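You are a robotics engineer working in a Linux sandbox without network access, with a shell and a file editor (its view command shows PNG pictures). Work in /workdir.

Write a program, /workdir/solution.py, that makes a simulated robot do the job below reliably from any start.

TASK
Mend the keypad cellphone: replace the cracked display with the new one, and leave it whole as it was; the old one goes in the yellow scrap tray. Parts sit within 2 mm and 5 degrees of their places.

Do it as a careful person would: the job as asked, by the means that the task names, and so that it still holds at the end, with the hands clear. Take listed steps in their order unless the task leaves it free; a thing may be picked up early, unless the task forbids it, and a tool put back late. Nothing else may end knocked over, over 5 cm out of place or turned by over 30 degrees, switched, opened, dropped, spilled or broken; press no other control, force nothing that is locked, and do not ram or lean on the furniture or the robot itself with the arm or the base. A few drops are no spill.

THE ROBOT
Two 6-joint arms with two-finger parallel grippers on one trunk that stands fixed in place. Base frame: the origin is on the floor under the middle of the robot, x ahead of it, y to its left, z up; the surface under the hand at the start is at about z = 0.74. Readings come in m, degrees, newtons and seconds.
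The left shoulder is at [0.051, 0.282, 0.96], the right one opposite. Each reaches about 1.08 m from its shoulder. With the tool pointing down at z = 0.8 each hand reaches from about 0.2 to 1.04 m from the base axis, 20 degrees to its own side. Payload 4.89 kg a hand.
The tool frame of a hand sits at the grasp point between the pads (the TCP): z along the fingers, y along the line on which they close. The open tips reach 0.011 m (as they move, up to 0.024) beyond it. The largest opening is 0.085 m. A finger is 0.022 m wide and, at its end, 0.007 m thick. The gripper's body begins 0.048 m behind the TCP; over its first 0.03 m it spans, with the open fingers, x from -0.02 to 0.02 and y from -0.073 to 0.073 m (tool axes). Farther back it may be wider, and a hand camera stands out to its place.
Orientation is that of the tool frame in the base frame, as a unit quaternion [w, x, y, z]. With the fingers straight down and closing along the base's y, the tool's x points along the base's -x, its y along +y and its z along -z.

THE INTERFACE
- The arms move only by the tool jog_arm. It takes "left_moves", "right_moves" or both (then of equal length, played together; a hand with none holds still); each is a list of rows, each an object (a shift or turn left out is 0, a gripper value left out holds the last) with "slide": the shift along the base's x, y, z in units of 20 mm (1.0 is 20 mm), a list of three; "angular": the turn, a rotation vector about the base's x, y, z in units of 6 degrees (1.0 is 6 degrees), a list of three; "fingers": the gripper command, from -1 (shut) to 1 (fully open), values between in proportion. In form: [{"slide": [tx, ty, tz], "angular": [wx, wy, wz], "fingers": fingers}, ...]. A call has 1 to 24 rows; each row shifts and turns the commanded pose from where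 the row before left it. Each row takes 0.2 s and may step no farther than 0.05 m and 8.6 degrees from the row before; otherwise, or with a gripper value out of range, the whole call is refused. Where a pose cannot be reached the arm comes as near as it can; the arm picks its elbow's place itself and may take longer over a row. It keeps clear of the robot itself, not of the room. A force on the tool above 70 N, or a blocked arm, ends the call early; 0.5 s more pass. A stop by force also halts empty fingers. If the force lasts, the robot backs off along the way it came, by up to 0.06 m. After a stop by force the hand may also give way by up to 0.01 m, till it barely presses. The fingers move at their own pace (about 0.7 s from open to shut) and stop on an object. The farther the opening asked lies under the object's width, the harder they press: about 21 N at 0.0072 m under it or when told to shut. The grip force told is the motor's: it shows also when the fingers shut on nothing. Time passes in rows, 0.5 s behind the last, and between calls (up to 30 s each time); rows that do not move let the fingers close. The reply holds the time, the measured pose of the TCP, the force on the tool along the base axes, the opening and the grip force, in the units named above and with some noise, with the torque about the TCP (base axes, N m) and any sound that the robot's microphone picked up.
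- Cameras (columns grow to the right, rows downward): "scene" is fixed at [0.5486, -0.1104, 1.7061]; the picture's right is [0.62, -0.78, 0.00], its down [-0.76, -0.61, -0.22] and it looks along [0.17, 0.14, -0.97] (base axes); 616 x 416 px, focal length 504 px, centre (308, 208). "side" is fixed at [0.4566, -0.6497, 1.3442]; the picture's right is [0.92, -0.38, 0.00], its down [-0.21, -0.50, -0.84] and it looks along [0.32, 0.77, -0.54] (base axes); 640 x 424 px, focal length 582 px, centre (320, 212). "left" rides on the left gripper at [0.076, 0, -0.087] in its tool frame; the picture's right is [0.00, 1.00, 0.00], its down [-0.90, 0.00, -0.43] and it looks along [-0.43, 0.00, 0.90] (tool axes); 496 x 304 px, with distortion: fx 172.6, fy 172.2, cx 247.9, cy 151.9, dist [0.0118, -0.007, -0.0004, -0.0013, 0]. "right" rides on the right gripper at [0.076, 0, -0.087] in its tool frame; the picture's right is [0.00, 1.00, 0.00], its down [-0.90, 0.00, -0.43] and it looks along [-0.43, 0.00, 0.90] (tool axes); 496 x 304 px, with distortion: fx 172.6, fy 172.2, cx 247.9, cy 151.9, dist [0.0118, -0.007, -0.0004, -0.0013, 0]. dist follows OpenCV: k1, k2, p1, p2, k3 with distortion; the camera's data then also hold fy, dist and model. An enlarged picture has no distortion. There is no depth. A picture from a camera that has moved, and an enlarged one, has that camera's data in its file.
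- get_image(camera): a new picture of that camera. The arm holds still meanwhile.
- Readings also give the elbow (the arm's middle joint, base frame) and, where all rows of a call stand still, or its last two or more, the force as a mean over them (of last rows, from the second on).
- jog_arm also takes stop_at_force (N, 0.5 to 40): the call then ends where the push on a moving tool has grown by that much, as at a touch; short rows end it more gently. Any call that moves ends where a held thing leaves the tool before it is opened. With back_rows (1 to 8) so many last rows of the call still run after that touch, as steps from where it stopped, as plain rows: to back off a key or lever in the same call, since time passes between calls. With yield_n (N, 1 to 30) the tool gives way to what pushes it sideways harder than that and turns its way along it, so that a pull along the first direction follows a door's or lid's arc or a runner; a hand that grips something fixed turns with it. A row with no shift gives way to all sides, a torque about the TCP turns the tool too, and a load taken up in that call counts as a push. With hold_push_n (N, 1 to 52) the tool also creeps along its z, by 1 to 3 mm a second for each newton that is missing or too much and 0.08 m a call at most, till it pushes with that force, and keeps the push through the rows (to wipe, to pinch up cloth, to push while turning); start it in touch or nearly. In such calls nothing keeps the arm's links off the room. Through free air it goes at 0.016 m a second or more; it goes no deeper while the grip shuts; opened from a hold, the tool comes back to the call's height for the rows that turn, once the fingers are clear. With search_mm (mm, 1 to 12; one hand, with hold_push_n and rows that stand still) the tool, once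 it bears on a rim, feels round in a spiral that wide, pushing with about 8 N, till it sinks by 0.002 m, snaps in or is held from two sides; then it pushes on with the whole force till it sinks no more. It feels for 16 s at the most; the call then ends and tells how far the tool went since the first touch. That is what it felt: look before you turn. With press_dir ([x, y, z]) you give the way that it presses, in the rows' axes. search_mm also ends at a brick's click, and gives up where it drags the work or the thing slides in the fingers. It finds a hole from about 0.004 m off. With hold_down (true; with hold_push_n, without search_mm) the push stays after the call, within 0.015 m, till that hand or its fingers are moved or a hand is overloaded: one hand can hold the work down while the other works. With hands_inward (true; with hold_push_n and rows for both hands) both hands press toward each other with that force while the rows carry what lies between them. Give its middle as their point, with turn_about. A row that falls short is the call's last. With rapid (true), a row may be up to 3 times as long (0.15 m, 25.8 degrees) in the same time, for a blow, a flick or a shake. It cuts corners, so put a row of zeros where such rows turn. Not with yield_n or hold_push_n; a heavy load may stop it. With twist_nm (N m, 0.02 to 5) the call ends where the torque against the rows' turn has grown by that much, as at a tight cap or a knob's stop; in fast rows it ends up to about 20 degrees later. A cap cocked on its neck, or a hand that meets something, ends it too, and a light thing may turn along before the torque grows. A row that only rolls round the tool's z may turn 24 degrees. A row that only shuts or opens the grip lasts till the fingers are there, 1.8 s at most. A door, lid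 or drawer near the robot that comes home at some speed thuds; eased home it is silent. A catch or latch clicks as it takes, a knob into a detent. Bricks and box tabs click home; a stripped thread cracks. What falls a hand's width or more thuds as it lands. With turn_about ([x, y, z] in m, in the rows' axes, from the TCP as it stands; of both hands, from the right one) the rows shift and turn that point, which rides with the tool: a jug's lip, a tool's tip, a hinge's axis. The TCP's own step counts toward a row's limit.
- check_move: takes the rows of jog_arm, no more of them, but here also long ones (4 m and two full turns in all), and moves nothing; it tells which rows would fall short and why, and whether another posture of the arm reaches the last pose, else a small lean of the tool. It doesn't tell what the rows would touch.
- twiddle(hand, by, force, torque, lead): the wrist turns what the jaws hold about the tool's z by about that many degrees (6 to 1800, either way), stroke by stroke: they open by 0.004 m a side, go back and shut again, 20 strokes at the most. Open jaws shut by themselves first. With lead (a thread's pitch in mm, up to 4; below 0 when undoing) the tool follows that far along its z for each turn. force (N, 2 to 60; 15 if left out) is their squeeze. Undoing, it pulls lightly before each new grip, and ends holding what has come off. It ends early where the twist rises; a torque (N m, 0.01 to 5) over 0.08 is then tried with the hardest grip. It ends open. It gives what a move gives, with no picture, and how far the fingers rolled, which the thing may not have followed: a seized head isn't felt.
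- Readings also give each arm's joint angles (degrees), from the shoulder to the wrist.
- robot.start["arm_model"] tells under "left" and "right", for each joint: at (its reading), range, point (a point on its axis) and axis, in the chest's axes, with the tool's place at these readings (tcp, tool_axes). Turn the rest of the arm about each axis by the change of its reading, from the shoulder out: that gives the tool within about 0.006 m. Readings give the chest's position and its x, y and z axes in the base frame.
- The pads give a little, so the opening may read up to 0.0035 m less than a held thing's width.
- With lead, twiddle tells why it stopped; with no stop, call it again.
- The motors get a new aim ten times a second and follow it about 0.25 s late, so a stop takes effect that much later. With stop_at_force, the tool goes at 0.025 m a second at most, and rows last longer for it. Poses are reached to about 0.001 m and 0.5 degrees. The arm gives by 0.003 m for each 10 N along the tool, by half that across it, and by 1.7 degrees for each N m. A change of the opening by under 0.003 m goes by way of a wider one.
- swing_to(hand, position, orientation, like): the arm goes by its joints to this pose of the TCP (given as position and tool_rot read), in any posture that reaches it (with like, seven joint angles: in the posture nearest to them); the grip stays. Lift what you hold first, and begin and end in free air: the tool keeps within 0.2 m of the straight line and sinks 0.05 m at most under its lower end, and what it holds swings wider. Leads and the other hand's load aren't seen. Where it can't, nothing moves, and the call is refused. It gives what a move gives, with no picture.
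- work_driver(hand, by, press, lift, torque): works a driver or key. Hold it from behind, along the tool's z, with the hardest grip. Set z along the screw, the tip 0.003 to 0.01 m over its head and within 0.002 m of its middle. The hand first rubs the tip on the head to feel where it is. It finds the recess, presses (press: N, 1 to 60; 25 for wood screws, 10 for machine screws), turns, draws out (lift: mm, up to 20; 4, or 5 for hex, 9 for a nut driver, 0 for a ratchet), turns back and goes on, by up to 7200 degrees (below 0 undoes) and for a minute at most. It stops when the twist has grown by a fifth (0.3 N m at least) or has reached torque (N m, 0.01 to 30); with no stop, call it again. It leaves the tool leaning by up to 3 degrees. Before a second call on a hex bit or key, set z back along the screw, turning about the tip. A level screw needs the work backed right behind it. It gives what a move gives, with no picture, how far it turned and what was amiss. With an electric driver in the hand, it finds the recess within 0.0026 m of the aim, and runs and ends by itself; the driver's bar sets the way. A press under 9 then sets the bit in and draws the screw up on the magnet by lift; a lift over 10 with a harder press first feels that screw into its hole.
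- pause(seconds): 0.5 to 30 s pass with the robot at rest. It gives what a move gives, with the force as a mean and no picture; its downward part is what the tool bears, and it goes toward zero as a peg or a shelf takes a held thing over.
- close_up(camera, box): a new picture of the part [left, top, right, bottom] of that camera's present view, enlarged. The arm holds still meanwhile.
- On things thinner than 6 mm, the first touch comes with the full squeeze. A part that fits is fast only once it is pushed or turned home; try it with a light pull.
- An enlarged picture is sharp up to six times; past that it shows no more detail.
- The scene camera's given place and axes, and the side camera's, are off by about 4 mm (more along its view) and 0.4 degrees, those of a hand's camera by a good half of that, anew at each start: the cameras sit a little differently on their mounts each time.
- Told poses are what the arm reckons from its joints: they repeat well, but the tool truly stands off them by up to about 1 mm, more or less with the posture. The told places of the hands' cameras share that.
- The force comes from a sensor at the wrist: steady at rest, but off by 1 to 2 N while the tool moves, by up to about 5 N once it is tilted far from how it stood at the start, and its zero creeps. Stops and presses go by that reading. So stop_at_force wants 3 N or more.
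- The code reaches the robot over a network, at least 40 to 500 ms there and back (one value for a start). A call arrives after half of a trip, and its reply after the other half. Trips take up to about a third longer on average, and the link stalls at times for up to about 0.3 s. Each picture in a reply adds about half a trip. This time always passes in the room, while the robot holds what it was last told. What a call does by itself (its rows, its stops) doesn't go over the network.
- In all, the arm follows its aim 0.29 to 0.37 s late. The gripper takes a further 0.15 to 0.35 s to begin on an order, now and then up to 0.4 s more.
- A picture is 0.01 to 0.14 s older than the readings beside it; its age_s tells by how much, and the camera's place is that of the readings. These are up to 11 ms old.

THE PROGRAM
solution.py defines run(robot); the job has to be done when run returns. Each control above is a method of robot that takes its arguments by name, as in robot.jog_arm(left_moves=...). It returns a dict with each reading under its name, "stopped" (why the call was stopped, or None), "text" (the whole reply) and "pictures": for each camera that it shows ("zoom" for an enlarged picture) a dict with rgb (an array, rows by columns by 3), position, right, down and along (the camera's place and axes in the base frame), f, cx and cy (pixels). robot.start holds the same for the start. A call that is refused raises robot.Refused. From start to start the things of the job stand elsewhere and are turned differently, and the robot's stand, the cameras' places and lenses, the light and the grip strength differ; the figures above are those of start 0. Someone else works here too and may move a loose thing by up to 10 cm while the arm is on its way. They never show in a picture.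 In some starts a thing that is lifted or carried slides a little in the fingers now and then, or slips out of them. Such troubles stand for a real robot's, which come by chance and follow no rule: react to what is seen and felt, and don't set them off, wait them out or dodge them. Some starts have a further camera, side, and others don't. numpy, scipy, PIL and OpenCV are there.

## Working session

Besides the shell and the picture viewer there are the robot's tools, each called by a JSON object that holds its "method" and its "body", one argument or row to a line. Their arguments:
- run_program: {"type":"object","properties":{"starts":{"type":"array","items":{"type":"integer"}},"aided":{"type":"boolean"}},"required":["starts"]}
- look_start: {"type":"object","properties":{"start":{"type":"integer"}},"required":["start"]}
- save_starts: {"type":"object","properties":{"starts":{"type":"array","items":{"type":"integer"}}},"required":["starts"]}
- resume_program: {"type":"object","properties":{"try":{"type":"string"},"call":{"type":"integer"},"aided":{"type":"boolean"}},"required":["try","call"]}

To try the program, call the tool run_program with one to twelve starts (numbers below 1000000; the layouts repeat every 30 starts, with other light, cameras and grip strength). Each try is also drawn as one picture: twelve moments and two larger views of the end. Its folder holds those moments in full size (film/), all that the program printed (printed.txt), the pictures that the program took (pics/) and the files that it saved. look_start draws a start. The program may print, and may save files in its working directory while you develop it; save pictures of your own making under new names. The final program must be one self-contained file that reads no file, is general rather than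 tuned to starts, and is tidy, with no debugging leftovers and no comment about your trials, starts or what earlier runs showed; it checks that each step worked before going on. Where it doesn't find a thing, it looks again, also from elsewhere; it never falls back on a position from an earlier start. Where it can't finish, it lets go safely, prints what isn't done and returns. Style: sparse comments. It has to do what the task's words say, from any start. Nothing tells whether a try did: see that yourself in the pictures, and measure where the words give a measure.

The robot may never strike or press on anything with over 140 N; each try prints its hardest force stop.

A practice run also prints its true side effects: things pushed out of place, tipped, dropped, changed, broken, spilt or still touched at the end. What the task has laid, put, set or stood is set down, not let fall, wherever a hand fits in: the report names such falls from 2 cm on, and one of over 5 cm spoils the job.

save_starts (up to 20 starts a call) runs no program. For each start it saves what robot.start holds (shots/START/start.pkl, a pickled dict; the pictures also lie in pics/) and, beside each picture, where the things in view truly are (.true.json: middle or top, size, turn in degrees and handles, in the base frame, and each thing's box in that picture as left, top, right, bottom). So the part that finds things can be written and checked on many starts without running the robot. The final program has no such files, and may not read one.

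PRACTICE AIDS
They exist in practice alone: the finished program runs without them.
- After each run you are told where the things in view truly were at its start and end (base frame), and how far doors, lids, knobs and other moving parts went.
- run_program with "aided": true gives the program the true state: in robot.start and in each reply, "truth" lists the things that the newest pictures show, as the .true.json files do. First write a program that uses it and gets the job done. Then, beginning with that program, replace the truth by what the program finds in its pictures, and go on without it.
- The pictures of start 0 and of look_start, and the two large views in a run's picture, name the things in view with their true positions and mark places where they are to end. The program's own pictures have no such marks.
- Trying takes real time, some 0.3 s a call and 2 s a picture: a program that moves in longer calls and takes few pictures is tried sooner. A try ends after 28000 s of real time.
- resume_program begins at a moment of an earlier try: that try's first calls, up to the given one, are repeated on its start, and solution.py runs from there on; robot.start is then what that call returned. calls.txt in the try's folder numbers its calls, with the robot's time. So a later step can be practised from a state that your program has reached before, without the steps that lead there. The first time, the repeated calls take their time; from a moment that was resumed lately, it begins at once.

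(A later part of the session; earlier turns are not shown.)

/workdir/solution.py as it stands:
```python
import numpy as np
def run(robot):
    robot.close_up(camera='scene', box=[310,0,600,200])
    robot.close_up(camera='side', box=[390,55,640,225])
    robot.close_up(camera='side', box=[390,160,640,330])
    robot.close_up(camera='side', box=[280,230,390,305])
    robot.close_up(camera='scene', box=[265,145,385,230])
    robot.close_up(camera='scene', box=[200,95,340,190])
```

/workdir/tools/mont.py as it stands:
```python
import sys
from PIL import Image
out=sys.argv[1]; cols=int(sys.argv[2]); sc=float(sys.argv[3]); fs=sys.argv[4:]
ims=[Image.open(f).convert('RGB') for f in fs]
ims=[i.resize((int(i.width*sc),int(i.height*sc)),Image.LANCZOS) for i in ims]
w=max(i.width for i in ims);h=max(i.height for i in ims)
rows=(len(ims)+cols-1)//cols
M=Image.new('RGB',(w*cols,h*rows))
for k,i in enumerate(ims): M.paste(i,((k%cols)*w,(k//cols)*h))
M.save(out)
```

View /workdir/pics/m1.png

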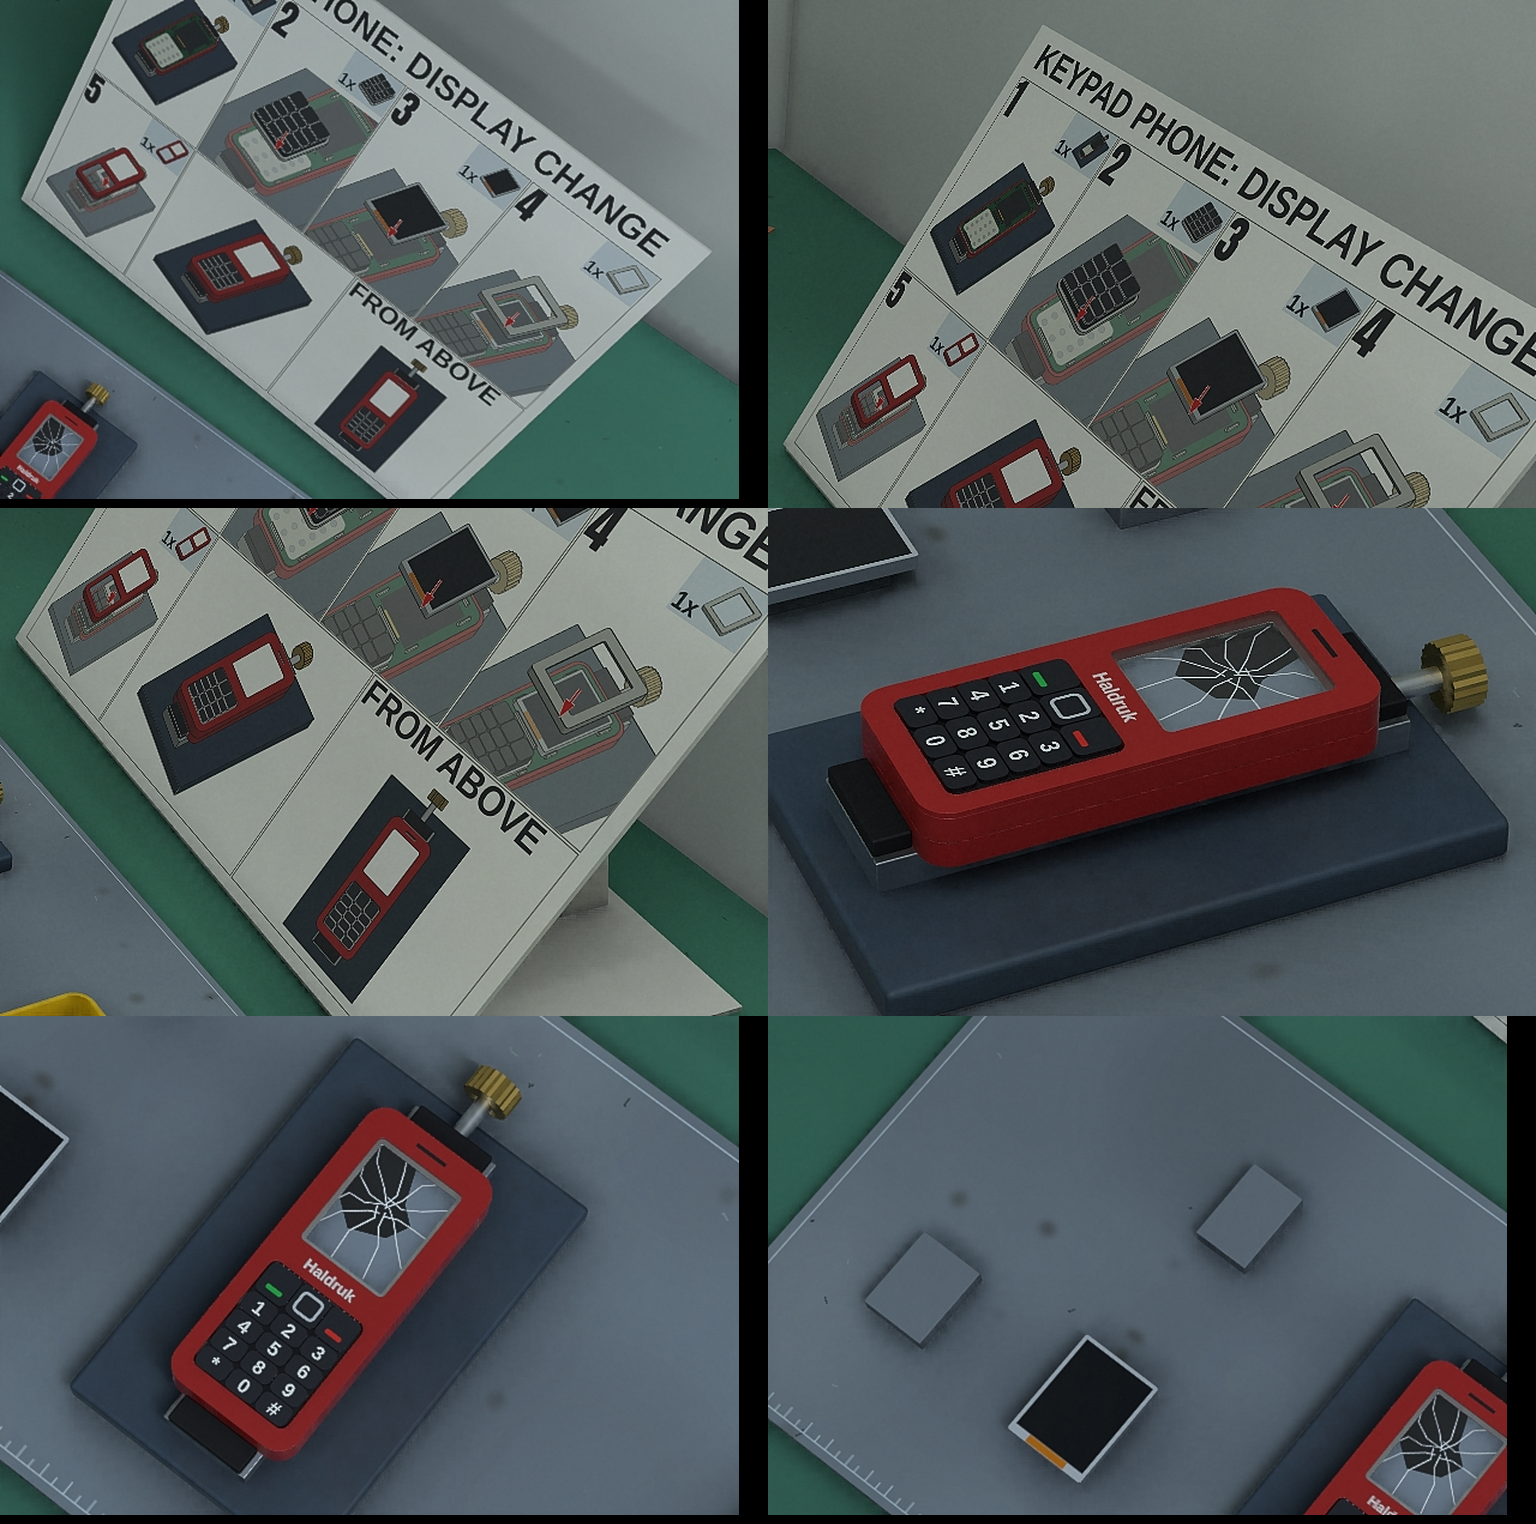

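```bash
cd /workdir && python3 tools/mont.py pics/m2.png 5 0.62 $(for i in $(seq 0 29); do echo shots/$i/pics/000_scene.png; done)
```

```text
(no output)
```

View /workdir/pics/m2.png

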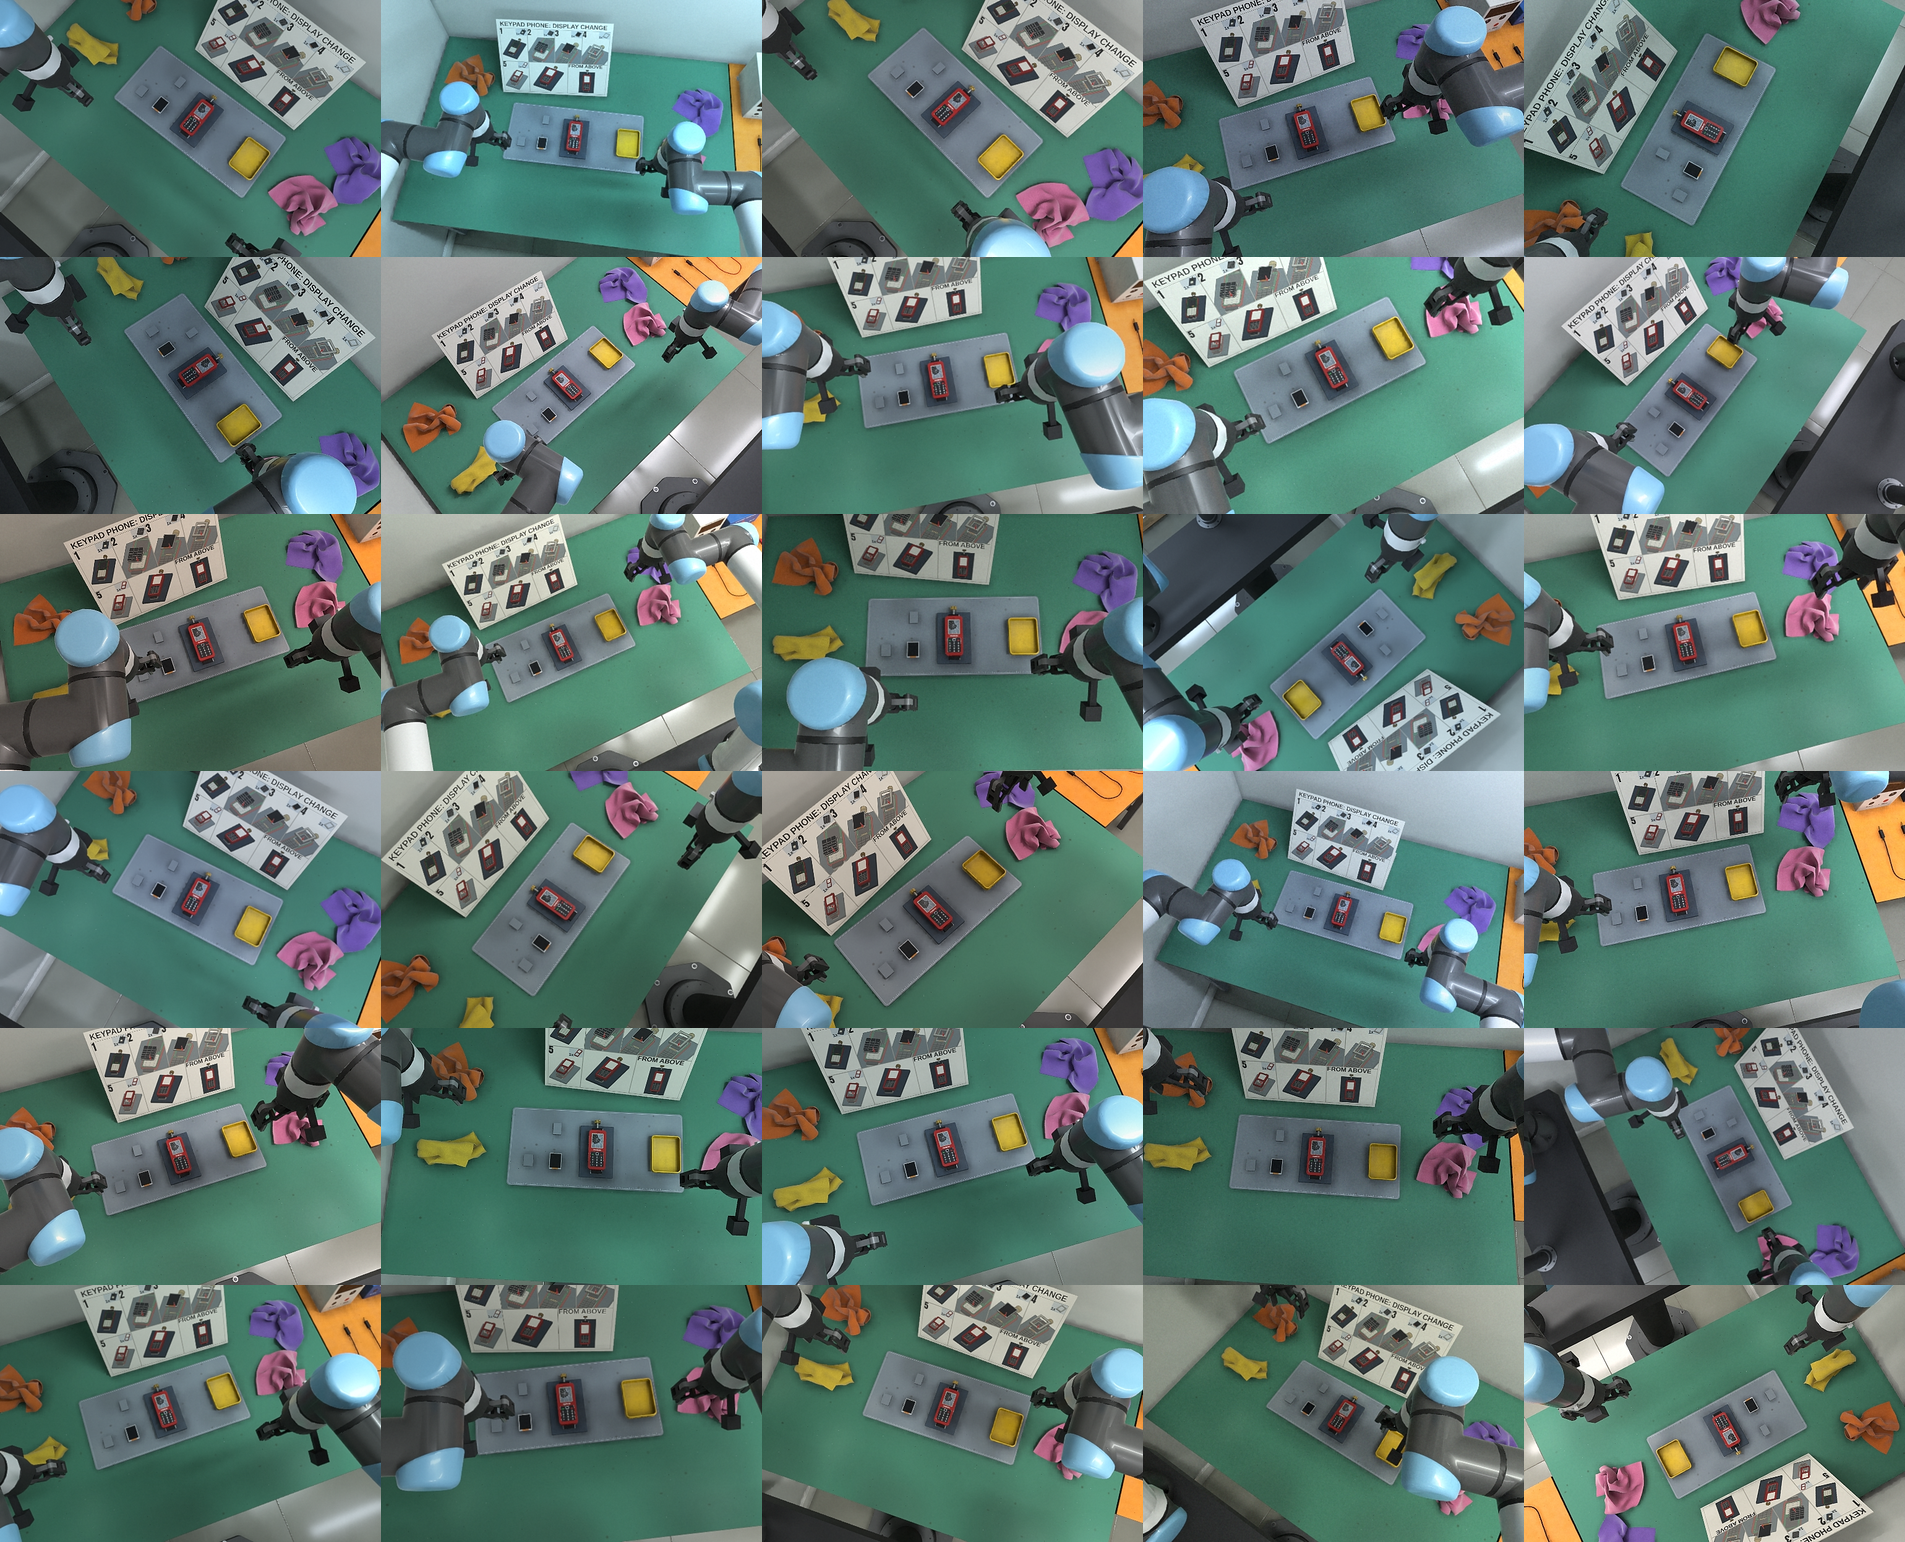

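```bash
cd /workdir && cat > lib0.py <<'E'
import numpy as np, pickle
from scipy.spatial.transform import Rotation as Rot
np.set_printoptions(precision=4,suppress=True,linewidth=160)
DOWN=Rot.from_quat([0,1,0,0])
def ori(yaw=0,pitch=0): return Rot.from_euler('z',yaw,degrees=True)*Rot.from_euler('y',pitch,degrees=True)*DOWN
class Hand:
    def __init__(s,robot,side):
        s.r=robot;s.side=side;s.last=robot.start
    @property
    def p(s): return np.array(s.last[s.side+'_position'])
    @property
    def R(s):
        w,x,y,z=s.last[s.side+'_tool_rot'];return Rot.from_quat([x,y,z,w])
    @property
    def f(s): return np.array(s.last[s.side+'_force'])
    @property
    def w(s): return s.last[s.side+'_grip_width']
    def say(s,tag=''):
        extra=[l for l in s.last['text'].split('\n') if not l.startswith(('left_','right_','chest','clock'))]
        print(tag,'t',s.last['clock'],'p',s.p,'r',(s.R*DOWN.inv()).as_rotvec(degrees=True).round(2),'f',s.f,'tq',s.last[s.side+'_ft_torque'],'w',s.w,s.last[s.side+'_finger_force'],s.last['stopped'],extra)
    def jog(s,rows,**k):
        s.last=s.r.jog_arm(**{s.side+'_moves':rows},**k);s.say();return s.last
    def go(s,p,R=None,step=0.03,width=None,hold=0,**k):
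        d=np.array(p)-s.p
        a=np.zeros(3) if R is None else (R*s.R.inv()).as_rotvec(degrees=True)
        return s.by(d,a,step,width,hold,**k)
    def by(s,d,a=(0,0,0),step=0.03,width=None,hold=0,**k):
        d=np.array(d,float);a=np.array(a,float)
        n=int(min(24-hold,max(1,np.ceil(np.linalg.norm(d)/step),np.ceil(np.linalg.norm(a)/8))))
        rows=[{'slide':(d/n/0.02).tolist(),'angular':(a/n/6).tolist()} for _ in range(n)]+[{'slide':[0,0,0]} for _ in range(hold)]
        if width is not None: rows[0]['fingers']=width/0.0425-1
        return s.jog(rows,**k)
    def grip(s,width,n=1):
        return s.jog([{'fingers':width/0.0425-1}]+[{'slide':[0,0,0]}]*n)
E
cat lib0.py > solution.py; cat >> solution.py <<'E'
def run(robot):
    h=Hand(robot,'left')
    r=h.go([0.755,0.025,0.90],ori())
    print(r['text'],list(r), list(r['pictures']))
    robot.get_image(camera='left')
    h.go([0.755,0.025,0.83],ori())
    r=robot.get_image(camera='left')
    print(r['text'],list(r), {k:v for k,v in r['pictures']['left'].items() if k!='rgb'})
    r=robot.close_up(camera='left',box=[128,90,368,237])
    print(r['text'],list(r), {k:v for k,v in r['pictures']['zoom'].items() if k!='rgb'})
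    h.go([0.755,-0.085,0.83],ori(90))
    for w in [0.085,0.07,0.06,0.05,0.043,0.035,0.02,0.0]:
        h.go([0.755,-0.08,0.778],ori(90),width=w,hold=3)
        h.by([0,0,-0.024],step=0.001,stop_at_force=3)
        print(h.last['text'])
        h.last=robot.pause(seconds=0.5);h.say('TOUCH %.3f'%w)
        h.by([0,0,-0.001],hold=3)
        h.by([0,0,0.008])
    h.go([0.755,-0.08,0.85],ori(90))
E
```

```text
(no output)
```

{"method": "run_program", "body": {
  "starts": [0]
}}

```text
start 0: the program ran to its end; ended at 83 s after 47 calls; force stops 0; side effects: none; picture: runs/004_start0/film.png
truly, at the start (base frame, m): keypad middle [0.727, 0.025, 0.778], turned -90.0 degrees; new display middle [0.72, 0.145, 0.756], turned -90.0 degrees; display bracket middle [0.781, 0.025, 0.777], turned -90.0 degrees; phone fascia middle [0.755, 0.025, 0.777], turned -90.0 degrees; cracked display middle [0.781, 0.025, 0.776], turned -90.0 degrees; scrap top [0.755, -0.178, 0.75], turned -90.0 degrees; yellow screen cloth middle [0.734, 0.471, 0.76], its own corners [[0.772, 0.464, 0.741], [0.722, 0.553, 0.741], [0.692, 0.41, 0.745], [0.742, 0.353, 0.742]], 22% lying open; pink polishing cloth middle [0.74, -0.394, 0.758], its own corners [[0.743, -0.475, 0.741], [0.679, -0.381, 0.741], [0.708, -0.283, 0.752], [0.785, -0.447, 0.741]], 38% lying open; clamped keypad phone middle [0.763, 0.025, 0.761], turned -90.0 degrees; yellow scrap tray middle [0.755, -0.178, 0.757], turned -90.0 degrees; grey repair mat middle [0.765, 0.025, 0.747], turned -90.0 degrees
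truly, at the end (base frame, m): keypad middle [0.727, 0.025, 0.778], turned -90.0 degrees; new display middle [0.72, 0.145, 0.756], turned -90.0 degrees; display bracket middle [0.781, 0.025, 0.777], turned -90.0 degrees; phone fascia middle [0.755, 0.025, 0.777], turned -90.0 degrees; cracked display middle [0.781, 0.025, 0.776], turned -90.0 degrees; scrap top [0.755, -0.178, 0.75], turned -90.0 degrees; yellow scrap tray middle [0.755, -0.178, 0.757], turned -90.0 degrees; clamped keypad phone middle [0.763, 0.025, 0.761], turned -90.0 degrees; grey repair mat middle [0.765, 0.025, 0.747], turned -90.0 degrees; display change leaflet middle [1.029, -0.034, 0.873], turned -94.0 degrees; pink polishing cloth middle [0.74, -0.394, 0.758], its own corners [[0.743, -0.475, 0.741], [0.679, -0.381, 0.741], [0.708, -0.283, 0.752], [0.785, -0.447, 0.741]], 38% lying open; purple lens cloth middle [0.943, -0.46, 0.754], its own corners [[0.969, -0.426, 0.741], [0.93, -0.346, 0.741], [0.805, -0.45, 0.757], [0.923, -0.511, 0.741]], 44% lying open
290.0, -50.0]"]
 t 73.3 p [ 0.7551 -0.0799  0.7769] r [-0.13 -0.13 89.6 ] f [-0.2 -0.3 -0.3] tq [0.03, -0.02, -0.01] w 0.0194 0.0 None ["left joints allow a turn about the tool's z of: [290.0, -50.0]"]
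 t 74.8 p [ 0.755  -0.08    0.7777] r [ 0.13 -0.13 90.16] f [ 0.3 -0.4 -0.3] tq [0.05, 0.05, -0.01] w 0.0 17.5 None ["left joints allow a turn about the tool's z of: [290.0, -50.0]"]
 t 77.6 p [ 0.7554 -0.0802  0.7696] r [ 0.13 -0.13 90.16] f [-0.2 -0.2  0.8] tq [0.05, 0.01, 0.01] w 0.0 10.6 stopped in row 10 (left hand): the force on the tool changed by as much as was asked; the commanded pose now lies on the row's line, as far along as the tool got ["left joints allow a turn about the tool's z of: [290.0, -50.0]", "stopped in row 10 (left hand): the force on the tool changed by as much as was asked; the commanded pose now lies on the row's line, as far along as the tool got"]
clock: 77.6
left_position: [0.7554, -0.0802, 0.7696]
left_tool_rot: [-0.001, 0.708, -0.706, -0.001]
left_force: [-0.2, -0.2, 0.8]
left_ft_torque: [0.05, 0.01, 0.01]
left_grip_width: 0.0
left_finger_force: 10.6
left_joint angles: [26.7, 63.3, 0.0, 47.4, 110.7, 90.1, 116.8]
left_elbow: [0.3961, 0.2432, 1.1509]
right_position: [0.5366, -0.2808, 1.0807]
right_tool_rot: [-0.001, 0.001, 1.0, 0.002]
right_force: [0.7, -0.1, -0.4]
right_ft_torque: [0.02, 0.08, 0.0]
right_grip_width: 0.0853
right_finger_force: 0.1
right_joint angles: [0.5, -1.2, 0.0, 100.3, 99.0, 89.8, 0.7]
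right_elbow: [0.051, -0.413, 1.3851]
left joints allow a turn about the tool's z of: [290.0, -50.0]
chest position: [-0.0, -0.0001, 0.96]
chest axes: [[1.0, 0.0, 0.0], [0.0, 1.0, 0.0], [0.0, 0.0, 1.0]]
stopped in row 10 (left hand): the force on the tool changed by as much as was asked; the commanded pose now lies on the row's line, as far along as the tool got
TOUCH 0.000 t 78.8 p [ 0.7554 -0.0803  0.7696] r [ 0.13 -0.13 90.16] f [-0.3 -0.1  0.2] tq [0.02, -0.03, 0.02] w 0.0 13.5 None []
 t 80.4 p [ 0.7554 -0.0802  0.7696] r [ 0.13 -0.13 90.16] f [-0.3  0.1  2.8] tq [0.01, 0.0, 0.01] w 0.0 10.6 None ["left joints allow a turn about the tool's z of: [290.0, -50.0]"]
 t 81.3 p [ 0.7551 -0.0797  0.7767] r [ 0.13 -0.13 90.16] f [ 0.1 -0.2 -0.7] tq [0.03, 0.0, -0.02] w 0.0 17.1 None ["left joints allow a turn about the tool's z of: [290.0, -50.0]"]
 t 82.7 p [ 0.7553 -0.0801  0.8498] r [ 0.13 -0.13 90.16] f [-0.1 -0.1 -0.5] tq [0.02, -0.01, 0.0] w 0.0 17.3 None ["left joints allow a turn about the tool's z of: [290.0, -50.0]"]
```

```bash
cd /workdir && sed -i "s/('left_','right_','chest','clock')/('left_','right_','chest','clock','left joints','right joints','stopped')/" lib0.py; grep -E "^ t|^TOUCH|\{|'clock'" runs/004_start0/printed.txt | sed 's/\["left joints.*//; s/(left hand).*//' | cut -c1-420; ls runs/004_start0/pics; python3 tools/mont.py pics/m1.png 2 1.5 runs/004_start0/pics/00[1-9]*.png
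```

```text
 t 2.9 p [0.7547 0.0253 0.8992] r [0.11 0.11 0.  ] f [-0.1  0.4  0.1] tq [-0.05, -0.02, 0.01] w 0.0853 0.2 None 
chest axes: [[1.0, -0.0001, 0.0001], [0.0001, 1.0, -0.0001], [-0.0001, 0.0001, 1.0]] ['stopped', 'text', 'clock', 'left_position', 'left_tool_rot', 'left_force', 'left_ft_torque', 'left_grip_width', 'left_finger_force', 'left_joint angles', 'left_elbow', 'right_position', 'right_tool_rot', 'right_force', 'right_ft_torque', 'right_grip_width', 'right_finger_force', 'right_joint angles', 'right_elbow', "left joints all
 t 4.6 p [0.7544 0.0248 0.8302] r [0.   0.11 0.  ] f [0.1 0.1 0.2] tq [-0.03, 0.04, 0.0] w 0.0853 0.1 None 
taken ['stopped', 'text', 'taken', 'pictures'] {'position': array([0.6774, 0.0247, 0.9166]), 'right': array([0.0006, 1.    , 0.0013]), 'down': array([ 0.9024, -0.0011,  0.4309]), 'along': array([ 0.4309,  0.0009, -0.9024]), 'f': 172.6, 'cx': 247.9, 'cy': 151.9, 'fy': 172.2, 'dist': array([ 0.0118, -0.007 , -0.0004, -0.0013,  0.    ]), 'model': 'radial', 'age_s': 0.023}
2.07 times; it has an f, cx and cy of its own ['stopped', 'text', '2.07 times; it has an f, cx and cy of its own', 'pictures'] {'position': array([0.6774, 0.0247, 0.9168]), 'right': array([0.0006, 1.    , 0.0011]), 'down': array([ 0.9022, -0.001 ,  0.4313]), 'along': array([ 0.4313,  0.0007, -0.9022]), 'f': 358.0, 'cx': 247.0, 'cy': 128.4, 'age_s': 0.035}
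 t 8.3 p [ 0.7563 -0.0854  0.8302] r [ 0.51 -0.13 90.16] f [0.2 0.1 0.2] tq [-0.01, 0.03, -0.01] w 0.0853 0.0 None 
 t 10.1 p [ 0.7546 -0.0798  0.7781] r [-0.25 -0.   90.08] f [-0.3 -0.4  0. ] tq [0.07, -0.06, 0.0] w 0.0853 0.1 None 
 t 15.6 p [ 0.7551 -0.0798  0.7566] r [-0.13 -0.   90.08] f [-0.1  0.   0.7] tq [0.0, 0.02, 0.02] w 0.0853 0.1 stopped in row 24 
TOUCH 0.085 t 16.8 p [ 0.7552 -0.0799  0.7567] r [-0.25 -0.   90.08] f [-0.2 -0.3  0.3] tq [0.04, -0.01, 0.01] w 0.0853 0.0 None []
 t 18.4 p [ 0.7552 -0.0799  0.7565] r [-0.   -0.   90.08] f [ 0.5 -0.7  2.4] tq [0.06, 0.1, 0.01] w 0.0853 0.0 None 
 t 19.3 p [ 0.7545 -0.0796  0.7636] r [-0.13 -0.13 90.08] f [ 0.2 -0.4 -0.5] tq [0.05, 0.02, 0.0] w 0.0853 0.1 None 
 t 20.9 p [ 0.7555 -0.0805  0.7776] r [-0.13  0.   89.68] f [ 0.3 -0.1 -0.3] tq [0.02, 0.03, -0.02] w 0.0706 0.0 None 
 t 25.4 p [ 0.7555 -0.0806  0.7617] r [-0.13  0.   89.68] f [-0.1 -0.2  0.8] tq [0.0, 0.02, 0.02] w 0.0706 0.2 stopped in row 19 
TOUCH 0.070 t 26.6 p [ 0.7555 -0.0806  0.7617] r [-0.13  0.   89.68] f [-0.5  0.   0.4] tq [-0.01, -0.04, 0.01] w 0.0706 0.4 None []
 t 28.2 p [ 0.7556 -0.0806  0.7616] r [ 0.    0.   89.68] f [ 0.6 -0.6  2.5] tq [0.05, 0.06, 0.01] w 0.0706 0.6 None 
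 t 29.2 p [ 0.7555 -0.0805  0.7687] r [-0.13  0.   89.68] f [-0.2 -0.2 -0.6] tq [0.03, -0.02, -0.01] w 0.0706 0.0 None 
 t 30.8 p [ 0.7549 -0.0797  0.7782] r [-0.13 -0.13 90.08] f [ 0.  -0.5 -0.2] tq [0.07, -0.02, -0.01] w 0.0605 0.2 None 
 t 34.8 p [ 0.7548 -0.0797  0.7644] r [-0.13 -0.13 90.08] f [ 0.1 -0.3  0.8] tq [0.01, 0.0, 0.01] w 0.0605 0.2 stopped in row 17 
TOUCH 0.060 t 36.0 p [ 0.7549 -0.0797  0.7645] r [-0.13 -0.13 90.08] f [0.2 0.2 0.5] tq [-0.03, 0.06, 0.01] w 0.0605 0.3 None []
 t 37.5 p [ 0.7549 -0.0797  0.7644] r [-0.   -0.   90.08] f [ 0.5 -0.4  2.8] tq [0.04, 0.07, 0.0] w 0.0605 0.0 None 
 t 38.5 p [ 0.7549 -0.0796  0.7713] r [-0.13 -0.13 90.08] f [ 0.1 -0.1  0. ] tq [-0.01, -0.01, -0.02] w 0.0605 0.0 None 
 t 40.1 p [ 0.7555 -0.0804  0.7777] r [-0.13 -0.13 90.08] f [-0.5  0.  -0.6] tq [0.0, -0.07, -0.02] w 0.0504 0.1 None 
 t 43.7 p [ 0.7556 -0.0802  0.7669] r [-0.13 -0.13 90.08] f [-0.1 -0.2  1.1] tq [0.0, 0.01, 0.01] w 0.0504 0.4 stopped in row 15 
TOUCH 0.050 t 44.9 p [ 0.7557 -0.0802  0.7669] r [-0.13 -0.13 90.08] f [-0.2 -0.3  0.5] tq [0.04, -0.02, 0.01] w 0.0504 0.8 None []
 t 46.5 p [ 0.7557 -0.0802  0.7668] r [-0.   -0.   90.08] f [ 0.5 -0.2  2.9] tq [0.01, 0.08, 0.01] w 0.0504 0.4 None 
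 t 47.4 p [ 0.7553 -0.0798  0.7735] r [-0.13 -0.13 90.08] f [-0.1 -0.4 -0.5] tq [0.07, -0.02, -0.01] w 0.0504 0.0 None 
 t 49.6 p [ 0.7548 -0.0802  0.7778] r [-0.    0.51 90.08] f [ 0.  -0.2  0. ] tq [0.03, -0.02, 0.0] w 0.0436 0.1 None 
 t 52.8 p [ 0.7546 -0.0804  0.7677] r [-0.    0.51 90.08] f [-0.2 -0.3  0.8] tq [0.04, -0.02, 0.01] w 0.0436 0.0 stopped in row 12 
TOUCH 0.043 t 53.9 p [ 0.7546 -0.0804  0.7678] r [-0.    0.51 90.08] f [-0.3 -0.2  0.4] tq [0.03, -0.05, 0.0] w 0.0436 0.2 None []
 t 55.5 p [ 0.7545 -0.0804  0.7676] r [-0.13  0.38 90.08] f [-0.5  0.2  2.8] tq [0.02, -0.05, 0.02] w 0.0436 0.2 None 
 t 56.5 p [ 0.7547 -0.0804  0.7747] r [-0.    0.51 90.08] f [-0.3 -0.2 -0.5] tq [0.02, -0.05, 0.0] w 0.0436 0.0 None 
 t 58.1 p [ 0.7551 -0.0801  0.7784] r [-0.13 -0.13 90.08] f [-0.5 -0.2 -0.3] tq [0.03, -0.09, -0.03] w 0.0356 0.0 None 
 t 61.3 p [ 0.755  -0.0802  0.7688] r [-0.13 -0.13 90.08] f [-0.3 -0.4  0.9] tq [0.05, -0.03, -0.01] w 0.0356 0.0 stopped in row 12 
TOUCH 0.035 t 62.5 p [ 0.7551 -0.0802  0.7688] r [-0.13 -0.13 90.08] f [-0.4 -0.5  0.3] tq [0.07, -0.04, -0.01] w 0.0356 0.2 None []
 t 64.0 p [ 0.7551 -0.0802  0.7688] r [-0.   -0.   90.08] f [ 0.2 -0.3  2.9] tq [0.06, 0.05, 0.0] w 0.0356 0.3 None 
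 t 65.0 p [ 0.7549 -0.0801  0.7757] r [-0.13 -0.13 90.08] f [-0.4 -0.4 -0.5] tq [0.06, -0.09, -0.01] w 0.0356 0.0 None 
 t 66.6 p [ 0.7552 -0.0799  0.7777] r [-0.13 -0.13 89.6 ] f [-0.2 -0.3 -0.2] tq [0.05, -0.03, -0.01] w 0.0194 0.2 None 
 t 69.5 p [ 0.7552 -0.0801  0.7699] r [-0.13 -0.13 89.6 ] f [-0.1 -0.3  0.8] tq [0.02, 0.01, 0.01] w 0.0194 0.3 stopped in row 11 
TOUCH 0.020 t 70.7 p [ 0.7553 -0.0801  0.77  ] r [-0.13 -0.13 89.6 ] f [ 0.  -0.2  0.3] tq [0.04, 0.01, 0.02] w 0.0194 0.1 None []
 t 72.3 p [ 0.7553 -0.0801  0.7699] r [-0.13 -0.13 89.6 ] f [-0.1 -0.5  2.9] tq [0.09, 0.02, 0.0] w 0.0194 0.2 None 
 t 73.3 p [ 0.7551 -0.0799  0.7769] r [-0.13 -0.13 89.6 ] f [-0.2 -0.3 -0.3] tq [0.03, -0.02, -0.01] w 0.0194 0.0 None 
 t 74.8 p [ 0.755  -0.08    0.7777] r [ 0.13 -0.13 90.16] f [ 0.3 -0.4 -0.3] tq [0.05, 0.05, -0.01] w 0.0 17.5 None 
 t 77.6 p [ 0.7554 -0.0802  0.7696] r [ 0.13 -0.13 90.16] f [-0.2 -0.2  0.8] tq [0.05, 0.01, 0.01] w 0.0 10.6 stopped in row 10 
TOUCH 0.000 t 78.8 p [ 0.7554 -0.0803  0.7696] r [ 0.13 -0.13 90.16] f [-0.3 -0.1  0.2] tq [0.02, -0.03, 0.02] w 0.0 13.5 None []
 t 80.4 p [ 0.7554 -0.0802  0.7696] r [ 0.13 -0.13 90.16] f [-0.3  0.1  2.8] tq [0.01, 0.0, 0.01] w 0.0 10.6 None 
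 t 81.3 p [ 0.7551 -0.0797  0.7767] r [ 0.13 -0.13 90.16] f [ 0.1 -0.2 -0.7] tq [0.03, 0.0, -0.02] w 0.0 17.1 None 
 t 82.7 p [ 0.7553 -0.0801  0.8498] r [ 0.13 -0.13 90.16] f [-0.1 -0.1 -0.5] tq [0.02, -0.01, 0.0] w 0.0 17.3 None 
000_left.json
000_left.png
000_right.json
000_right.png
000_scene.json
000_scene.png
000_side.json
000_side.png
002_left.json
002_left.png
004_left.json
004_left.png
005_zoom.json
005_zoom.png
```

View /workdir/pics/m1.png

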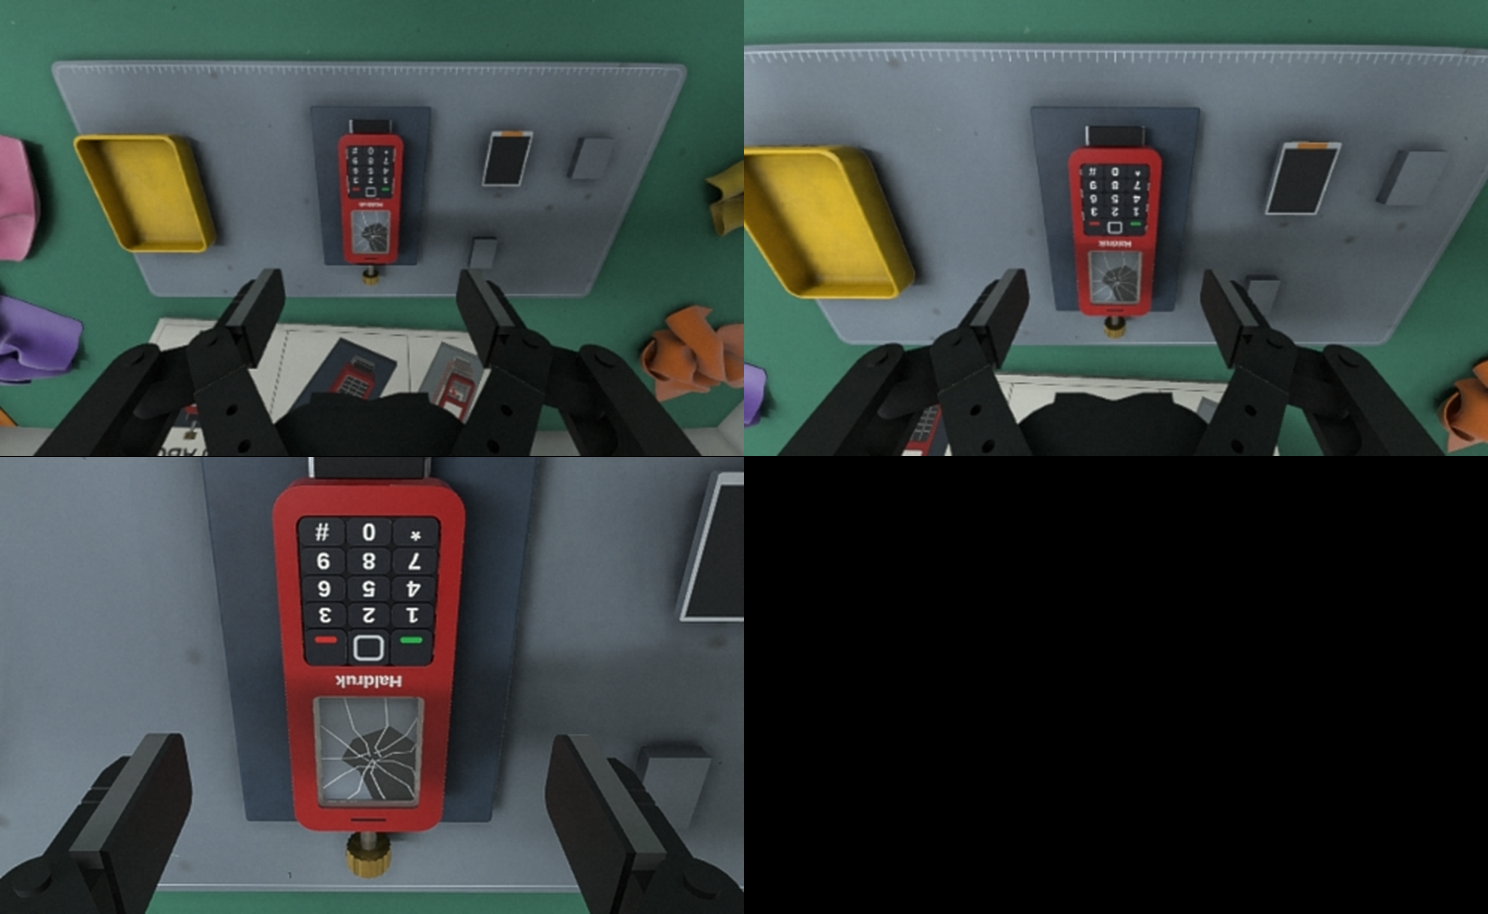

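```bash
cd /workdir && cat >> lib0.py <<'E'
def tip(w): return np.interp(w,[0,0.02,0.0356,0.0436,0.0504,0.0605,0.0706,0.0853],[0.0237,0.0238,0.0228,0.0218,0.0208,0.0185,0.0157,0.0107])
def proj(c,P):
    d=np.array(P)-c['position'];z=d@c['along']
    return np.stack([c['cx']+c['f']*(d@c['right'])/z,c['cy']+c['f']*(d@c['down'])/z],-1)
def zoom_fixed(robot,cam,P,half=0.07):
    c=robot.start['pictures'][cam];u,v=proj(c,P);r=half*c['f']/np.linalg.norm(np.array(P)-c['position'])
    return robot.close_up(camera=cam,box=[int(u-r),int(v-r*.66),int(u+r),int(v+r*.66)])
def fine(h,p,R,**k):
    h.go(p,R,**k)
    for i in range(2):
        if np.linalg.norm(h.p-p)>0.0003: h.go(p,R)
E
cat lib0.py > solution.py; cat >> solution.py <<'E'
def run(robot):
    h=Hand(robot,'left')
    P=np.array([0.755,0.025,0.777])
    zoom_fixed(robot,'side',P,0.04)
    h.go([0.755,0.025,0.83],ori(),width=0.062)
    fine(h,[0.755,0.025,0.7755+tip(0.05)],ori(),step=0.01)
    h.grip(0.054)
    zoom_fixed(robot,'side',P,0.05)
    h.grip(0.040)
    zoom_fixed(robot,'side',P)
    robot.close_up(camera='left',box=[128,90,368,237])
    for i in range(10):
        h.by([0,0,0.001],hold=2)
    zoom_fixed(robot,'side',P)
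    h.by([0,0,0.02],step=0.003,hold=2)
    zoom_fixed(robot,'side',P)
    robot.close_up(camera='left',box=[128,90,368,237])
E
```

```text
(no output)
```

{"method": "run_program", "body": {
  "starts": [0],
  "aided": true
}}

```text
start 0: the program ran to its end; ended at 28 s after 24 calls; force stops 0; side effects: kp front is still touched; picture: runs/005_start0/film.png
truly, at the start (base frame, m): keypad middle [0.727, 0.025, 0.778], turned -90.0 degrees; new display middle [0.72, 0.145, 0.756], turned -90.0 degrees; display bracket middle [0.781, 0.025, 0.777], turned -90.0 degrees; phone fascia middle [0.755, 0.025, 0.777], turned -90.0 degrees; cracked display middle [0.781, 0.025, 0.776], turned -90.0 degrees; scrap top [0.755, -0.178, 0.75], turned -90.0 degrees; yellow screen cloth middle [0.734, 0.471, 0.76], its own corners [[0.772, 0.464, 0.741], [0.722, 0.553, 0.741], [0.692, 0.41, 0.745], [0.742, 0.353, 0.742]], 22% lying open; pink polishing cloth middle [0.74, -0.394, 0.758], its own corners [[0.743, -0.475, 0.741], [0.679, -0.381, 0.741], [0.708, -0.283, 0.752], [0.785, -0.447, 0.741]], 38% lying open; clamped keypad phone middle [0.763, 0.025, 0.761], turned -90.0 degrees; yellow scrap tray middle [0.755, -0.178, 0.757], turned -90.0 degrees; grey repair mat middle [0.765, 0.025, 0.747], turned -90.0 degrees
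truly, at the end (base frame, m): keypad middle [0.726, 0.025, 0.778], turned -90.0 degrees; new display middle [0.72, 0.145, 0.756], turned -90.0 degrees; display bracket middle [0.781, 0.025, 0.777], turned -90.0 degrees; phone fascia middle [0.754, 0.025, 0.807], turned -90.0 degrees; cracked display middle [0.781, 0.025, 0.776], turned -90.0 degrees; scrap top [0.755, -0.178, 0.75], turned -90.0 degrees; clamped keypad phone middle [0.762, 0.025, 0.761], turned -90.0 degrees; grey repair mat middle [0.765, 0.025, 0.747], turned -90.0 degrees; yellow scrap tray middle [0.755, -0.178, 0.757], turned -90.0 degrees; display change leaflet middle [1.029, -0.034, 0.873], turned -94.0 degrees; pink polishing cloth middle [0.74, -0.394, 0.758], its own corners [[0.743, -0.475, 0.741], [0.679, -0.381, 0.741], [0.708, -0.283, 0.752], [0.785, -0.447, 0.741]], 38% lying open; yellow screen cloth middle [0.734, 0.471, 0.76], its own corners [[0.772, 0.464, 0.741], [0.722, 0.553, 0.741], [0.692, 0.41, 0.745], [0.742, 0.353, 0.742]], 22% lying open
 t 3.4 p [0.7545 0.0248 0.8301] r [0.11 0.23 0.  ] f [-0.4  0.   0.1] tq [-0.01, -0.04, 0.01] w 0.0623 0.0 None []
 t 5.0 p [0.7558 0.0254 0.7963] r [0.   0.11 0.  ] f [ 0.  -0.3  0.3] tq [0.03, 0.0, 0.02] w 0.0623 0.0 None []
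 t 5.9 p [0.7559 0.0254 0.7965] r [0. 0. 0.] f [-0.1 -0.5  0.3] tq [0.07, 0.0, 0.01] w 0.0623 0.1 None []
 t 6.9 p [0.755  0.0247 0.7967] r [0. 0. 0.] f [ 0.4 -0.2  0. ] tq [0.04, 0.07, 0.01] w 0.0623 0.1 None []
 t 8.3 p [0.7549 0.0248 0.7968] r [-0.46 -0.34  0.  ] f [ 0.1 -0.3  0. ] tq [0.06, 0.01, 0.01] w 0.0544 0.0 None []
 t 10.3 p [0.7549 0.0247 0.7968] r [-0.46 -0.34  0.  ] f [ 0.3 -1.1  0.1] tq [0.07, 0.05, 0.02] w 0.05 18.8 None []
 t 12.2 p [0.7547 0.0254 0.7979] r [-0.46 -0.34  0.  ] f [ 0.7 -0.9  0. ] tq [0.04, 0.01, 0.01] w 0.05 19.1 None ['heard: pop']
 t 13.6 p [0.7545 0.0253 0.7987] r [-0.46 -0.34  0.  ] f [ 0.7 -0.9 -0.3] tq [0.05, 0.03, 0.01] w 0.05 19.5 None []
 t 15.0 p [0.7546 0.0252 0.7997] r [-0.46 -0.34  0.  ] f [ 0.2 -0.8 -0.4] tq [0.06, -0.02, -0.01] w 0.05 19.2 None []
 t 16.4 p [0.7544 0.0251 0.8008] r [-0.46 -0.34  0.  ] f [ 0.   0.1 -0.4] tq [-0.01, 0.0, -0.01] w 0.05 18.2 None []
 t 17.7 p [0.7544 0.0253 0.8018] r [-0.46 -0.34  0.  ] f [ 0.  -0.1 -0.3] tq [0.01, 0.0, 0.0] w 0.05 18.7 None []
 t 19.1 p [0.7545 0.025  0.8026] r [-0.46 -0.34  0.  ] f [-0.3 -0.2 -0.6] tq [0.0, -0.03, 0.0] w 0.05 19.2 None []
 t 20.5 p [0.7545 0.0251 0.8036] r [-0.46 -0.34  0.  ] f [ 0.1 -0.3 -0.5] tq [0.05, 0.01, -0.01] w 0.05 19.3 None []
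 t 21.9 p [0.7545 0.0254 0.8047] r [-0.46 -0.34  0.  ] f [-0.3  0.1 -0.5] tq [-0.02, -0.04, -0.01] w 0.05 19.4 None []
 t 23.2 p [0.7544 0.0252 0.8054] r [-0.46 -0.34  0.  ] f [-0.2 -0.1 -0.3] tq [0.02, -0.03, 0.0] w 0.05 19.2 None []
 t 24.6 p [0.7544 0.0252 0.8063] r [-0.46 -0.34  0.  ] f [ 0.  -0.1 -0.5] tq [0.0, 0.0, -0.02] w 0.05 19.3 None []
 t 27.4 p [0.7542 0.025  0.8266] r [-0.46 -0.34  0.  ] f [ 0.1 -0.1 -0.7] tq [0.01, 0.0, -0.02] w 0.05 19.8 None []
```

```bash
cd /workdir && python3 tools/mont.py pics/m1.png 3 1.0 runs/005_start0/pics/*zoom.png
```

```text
(no output)
```

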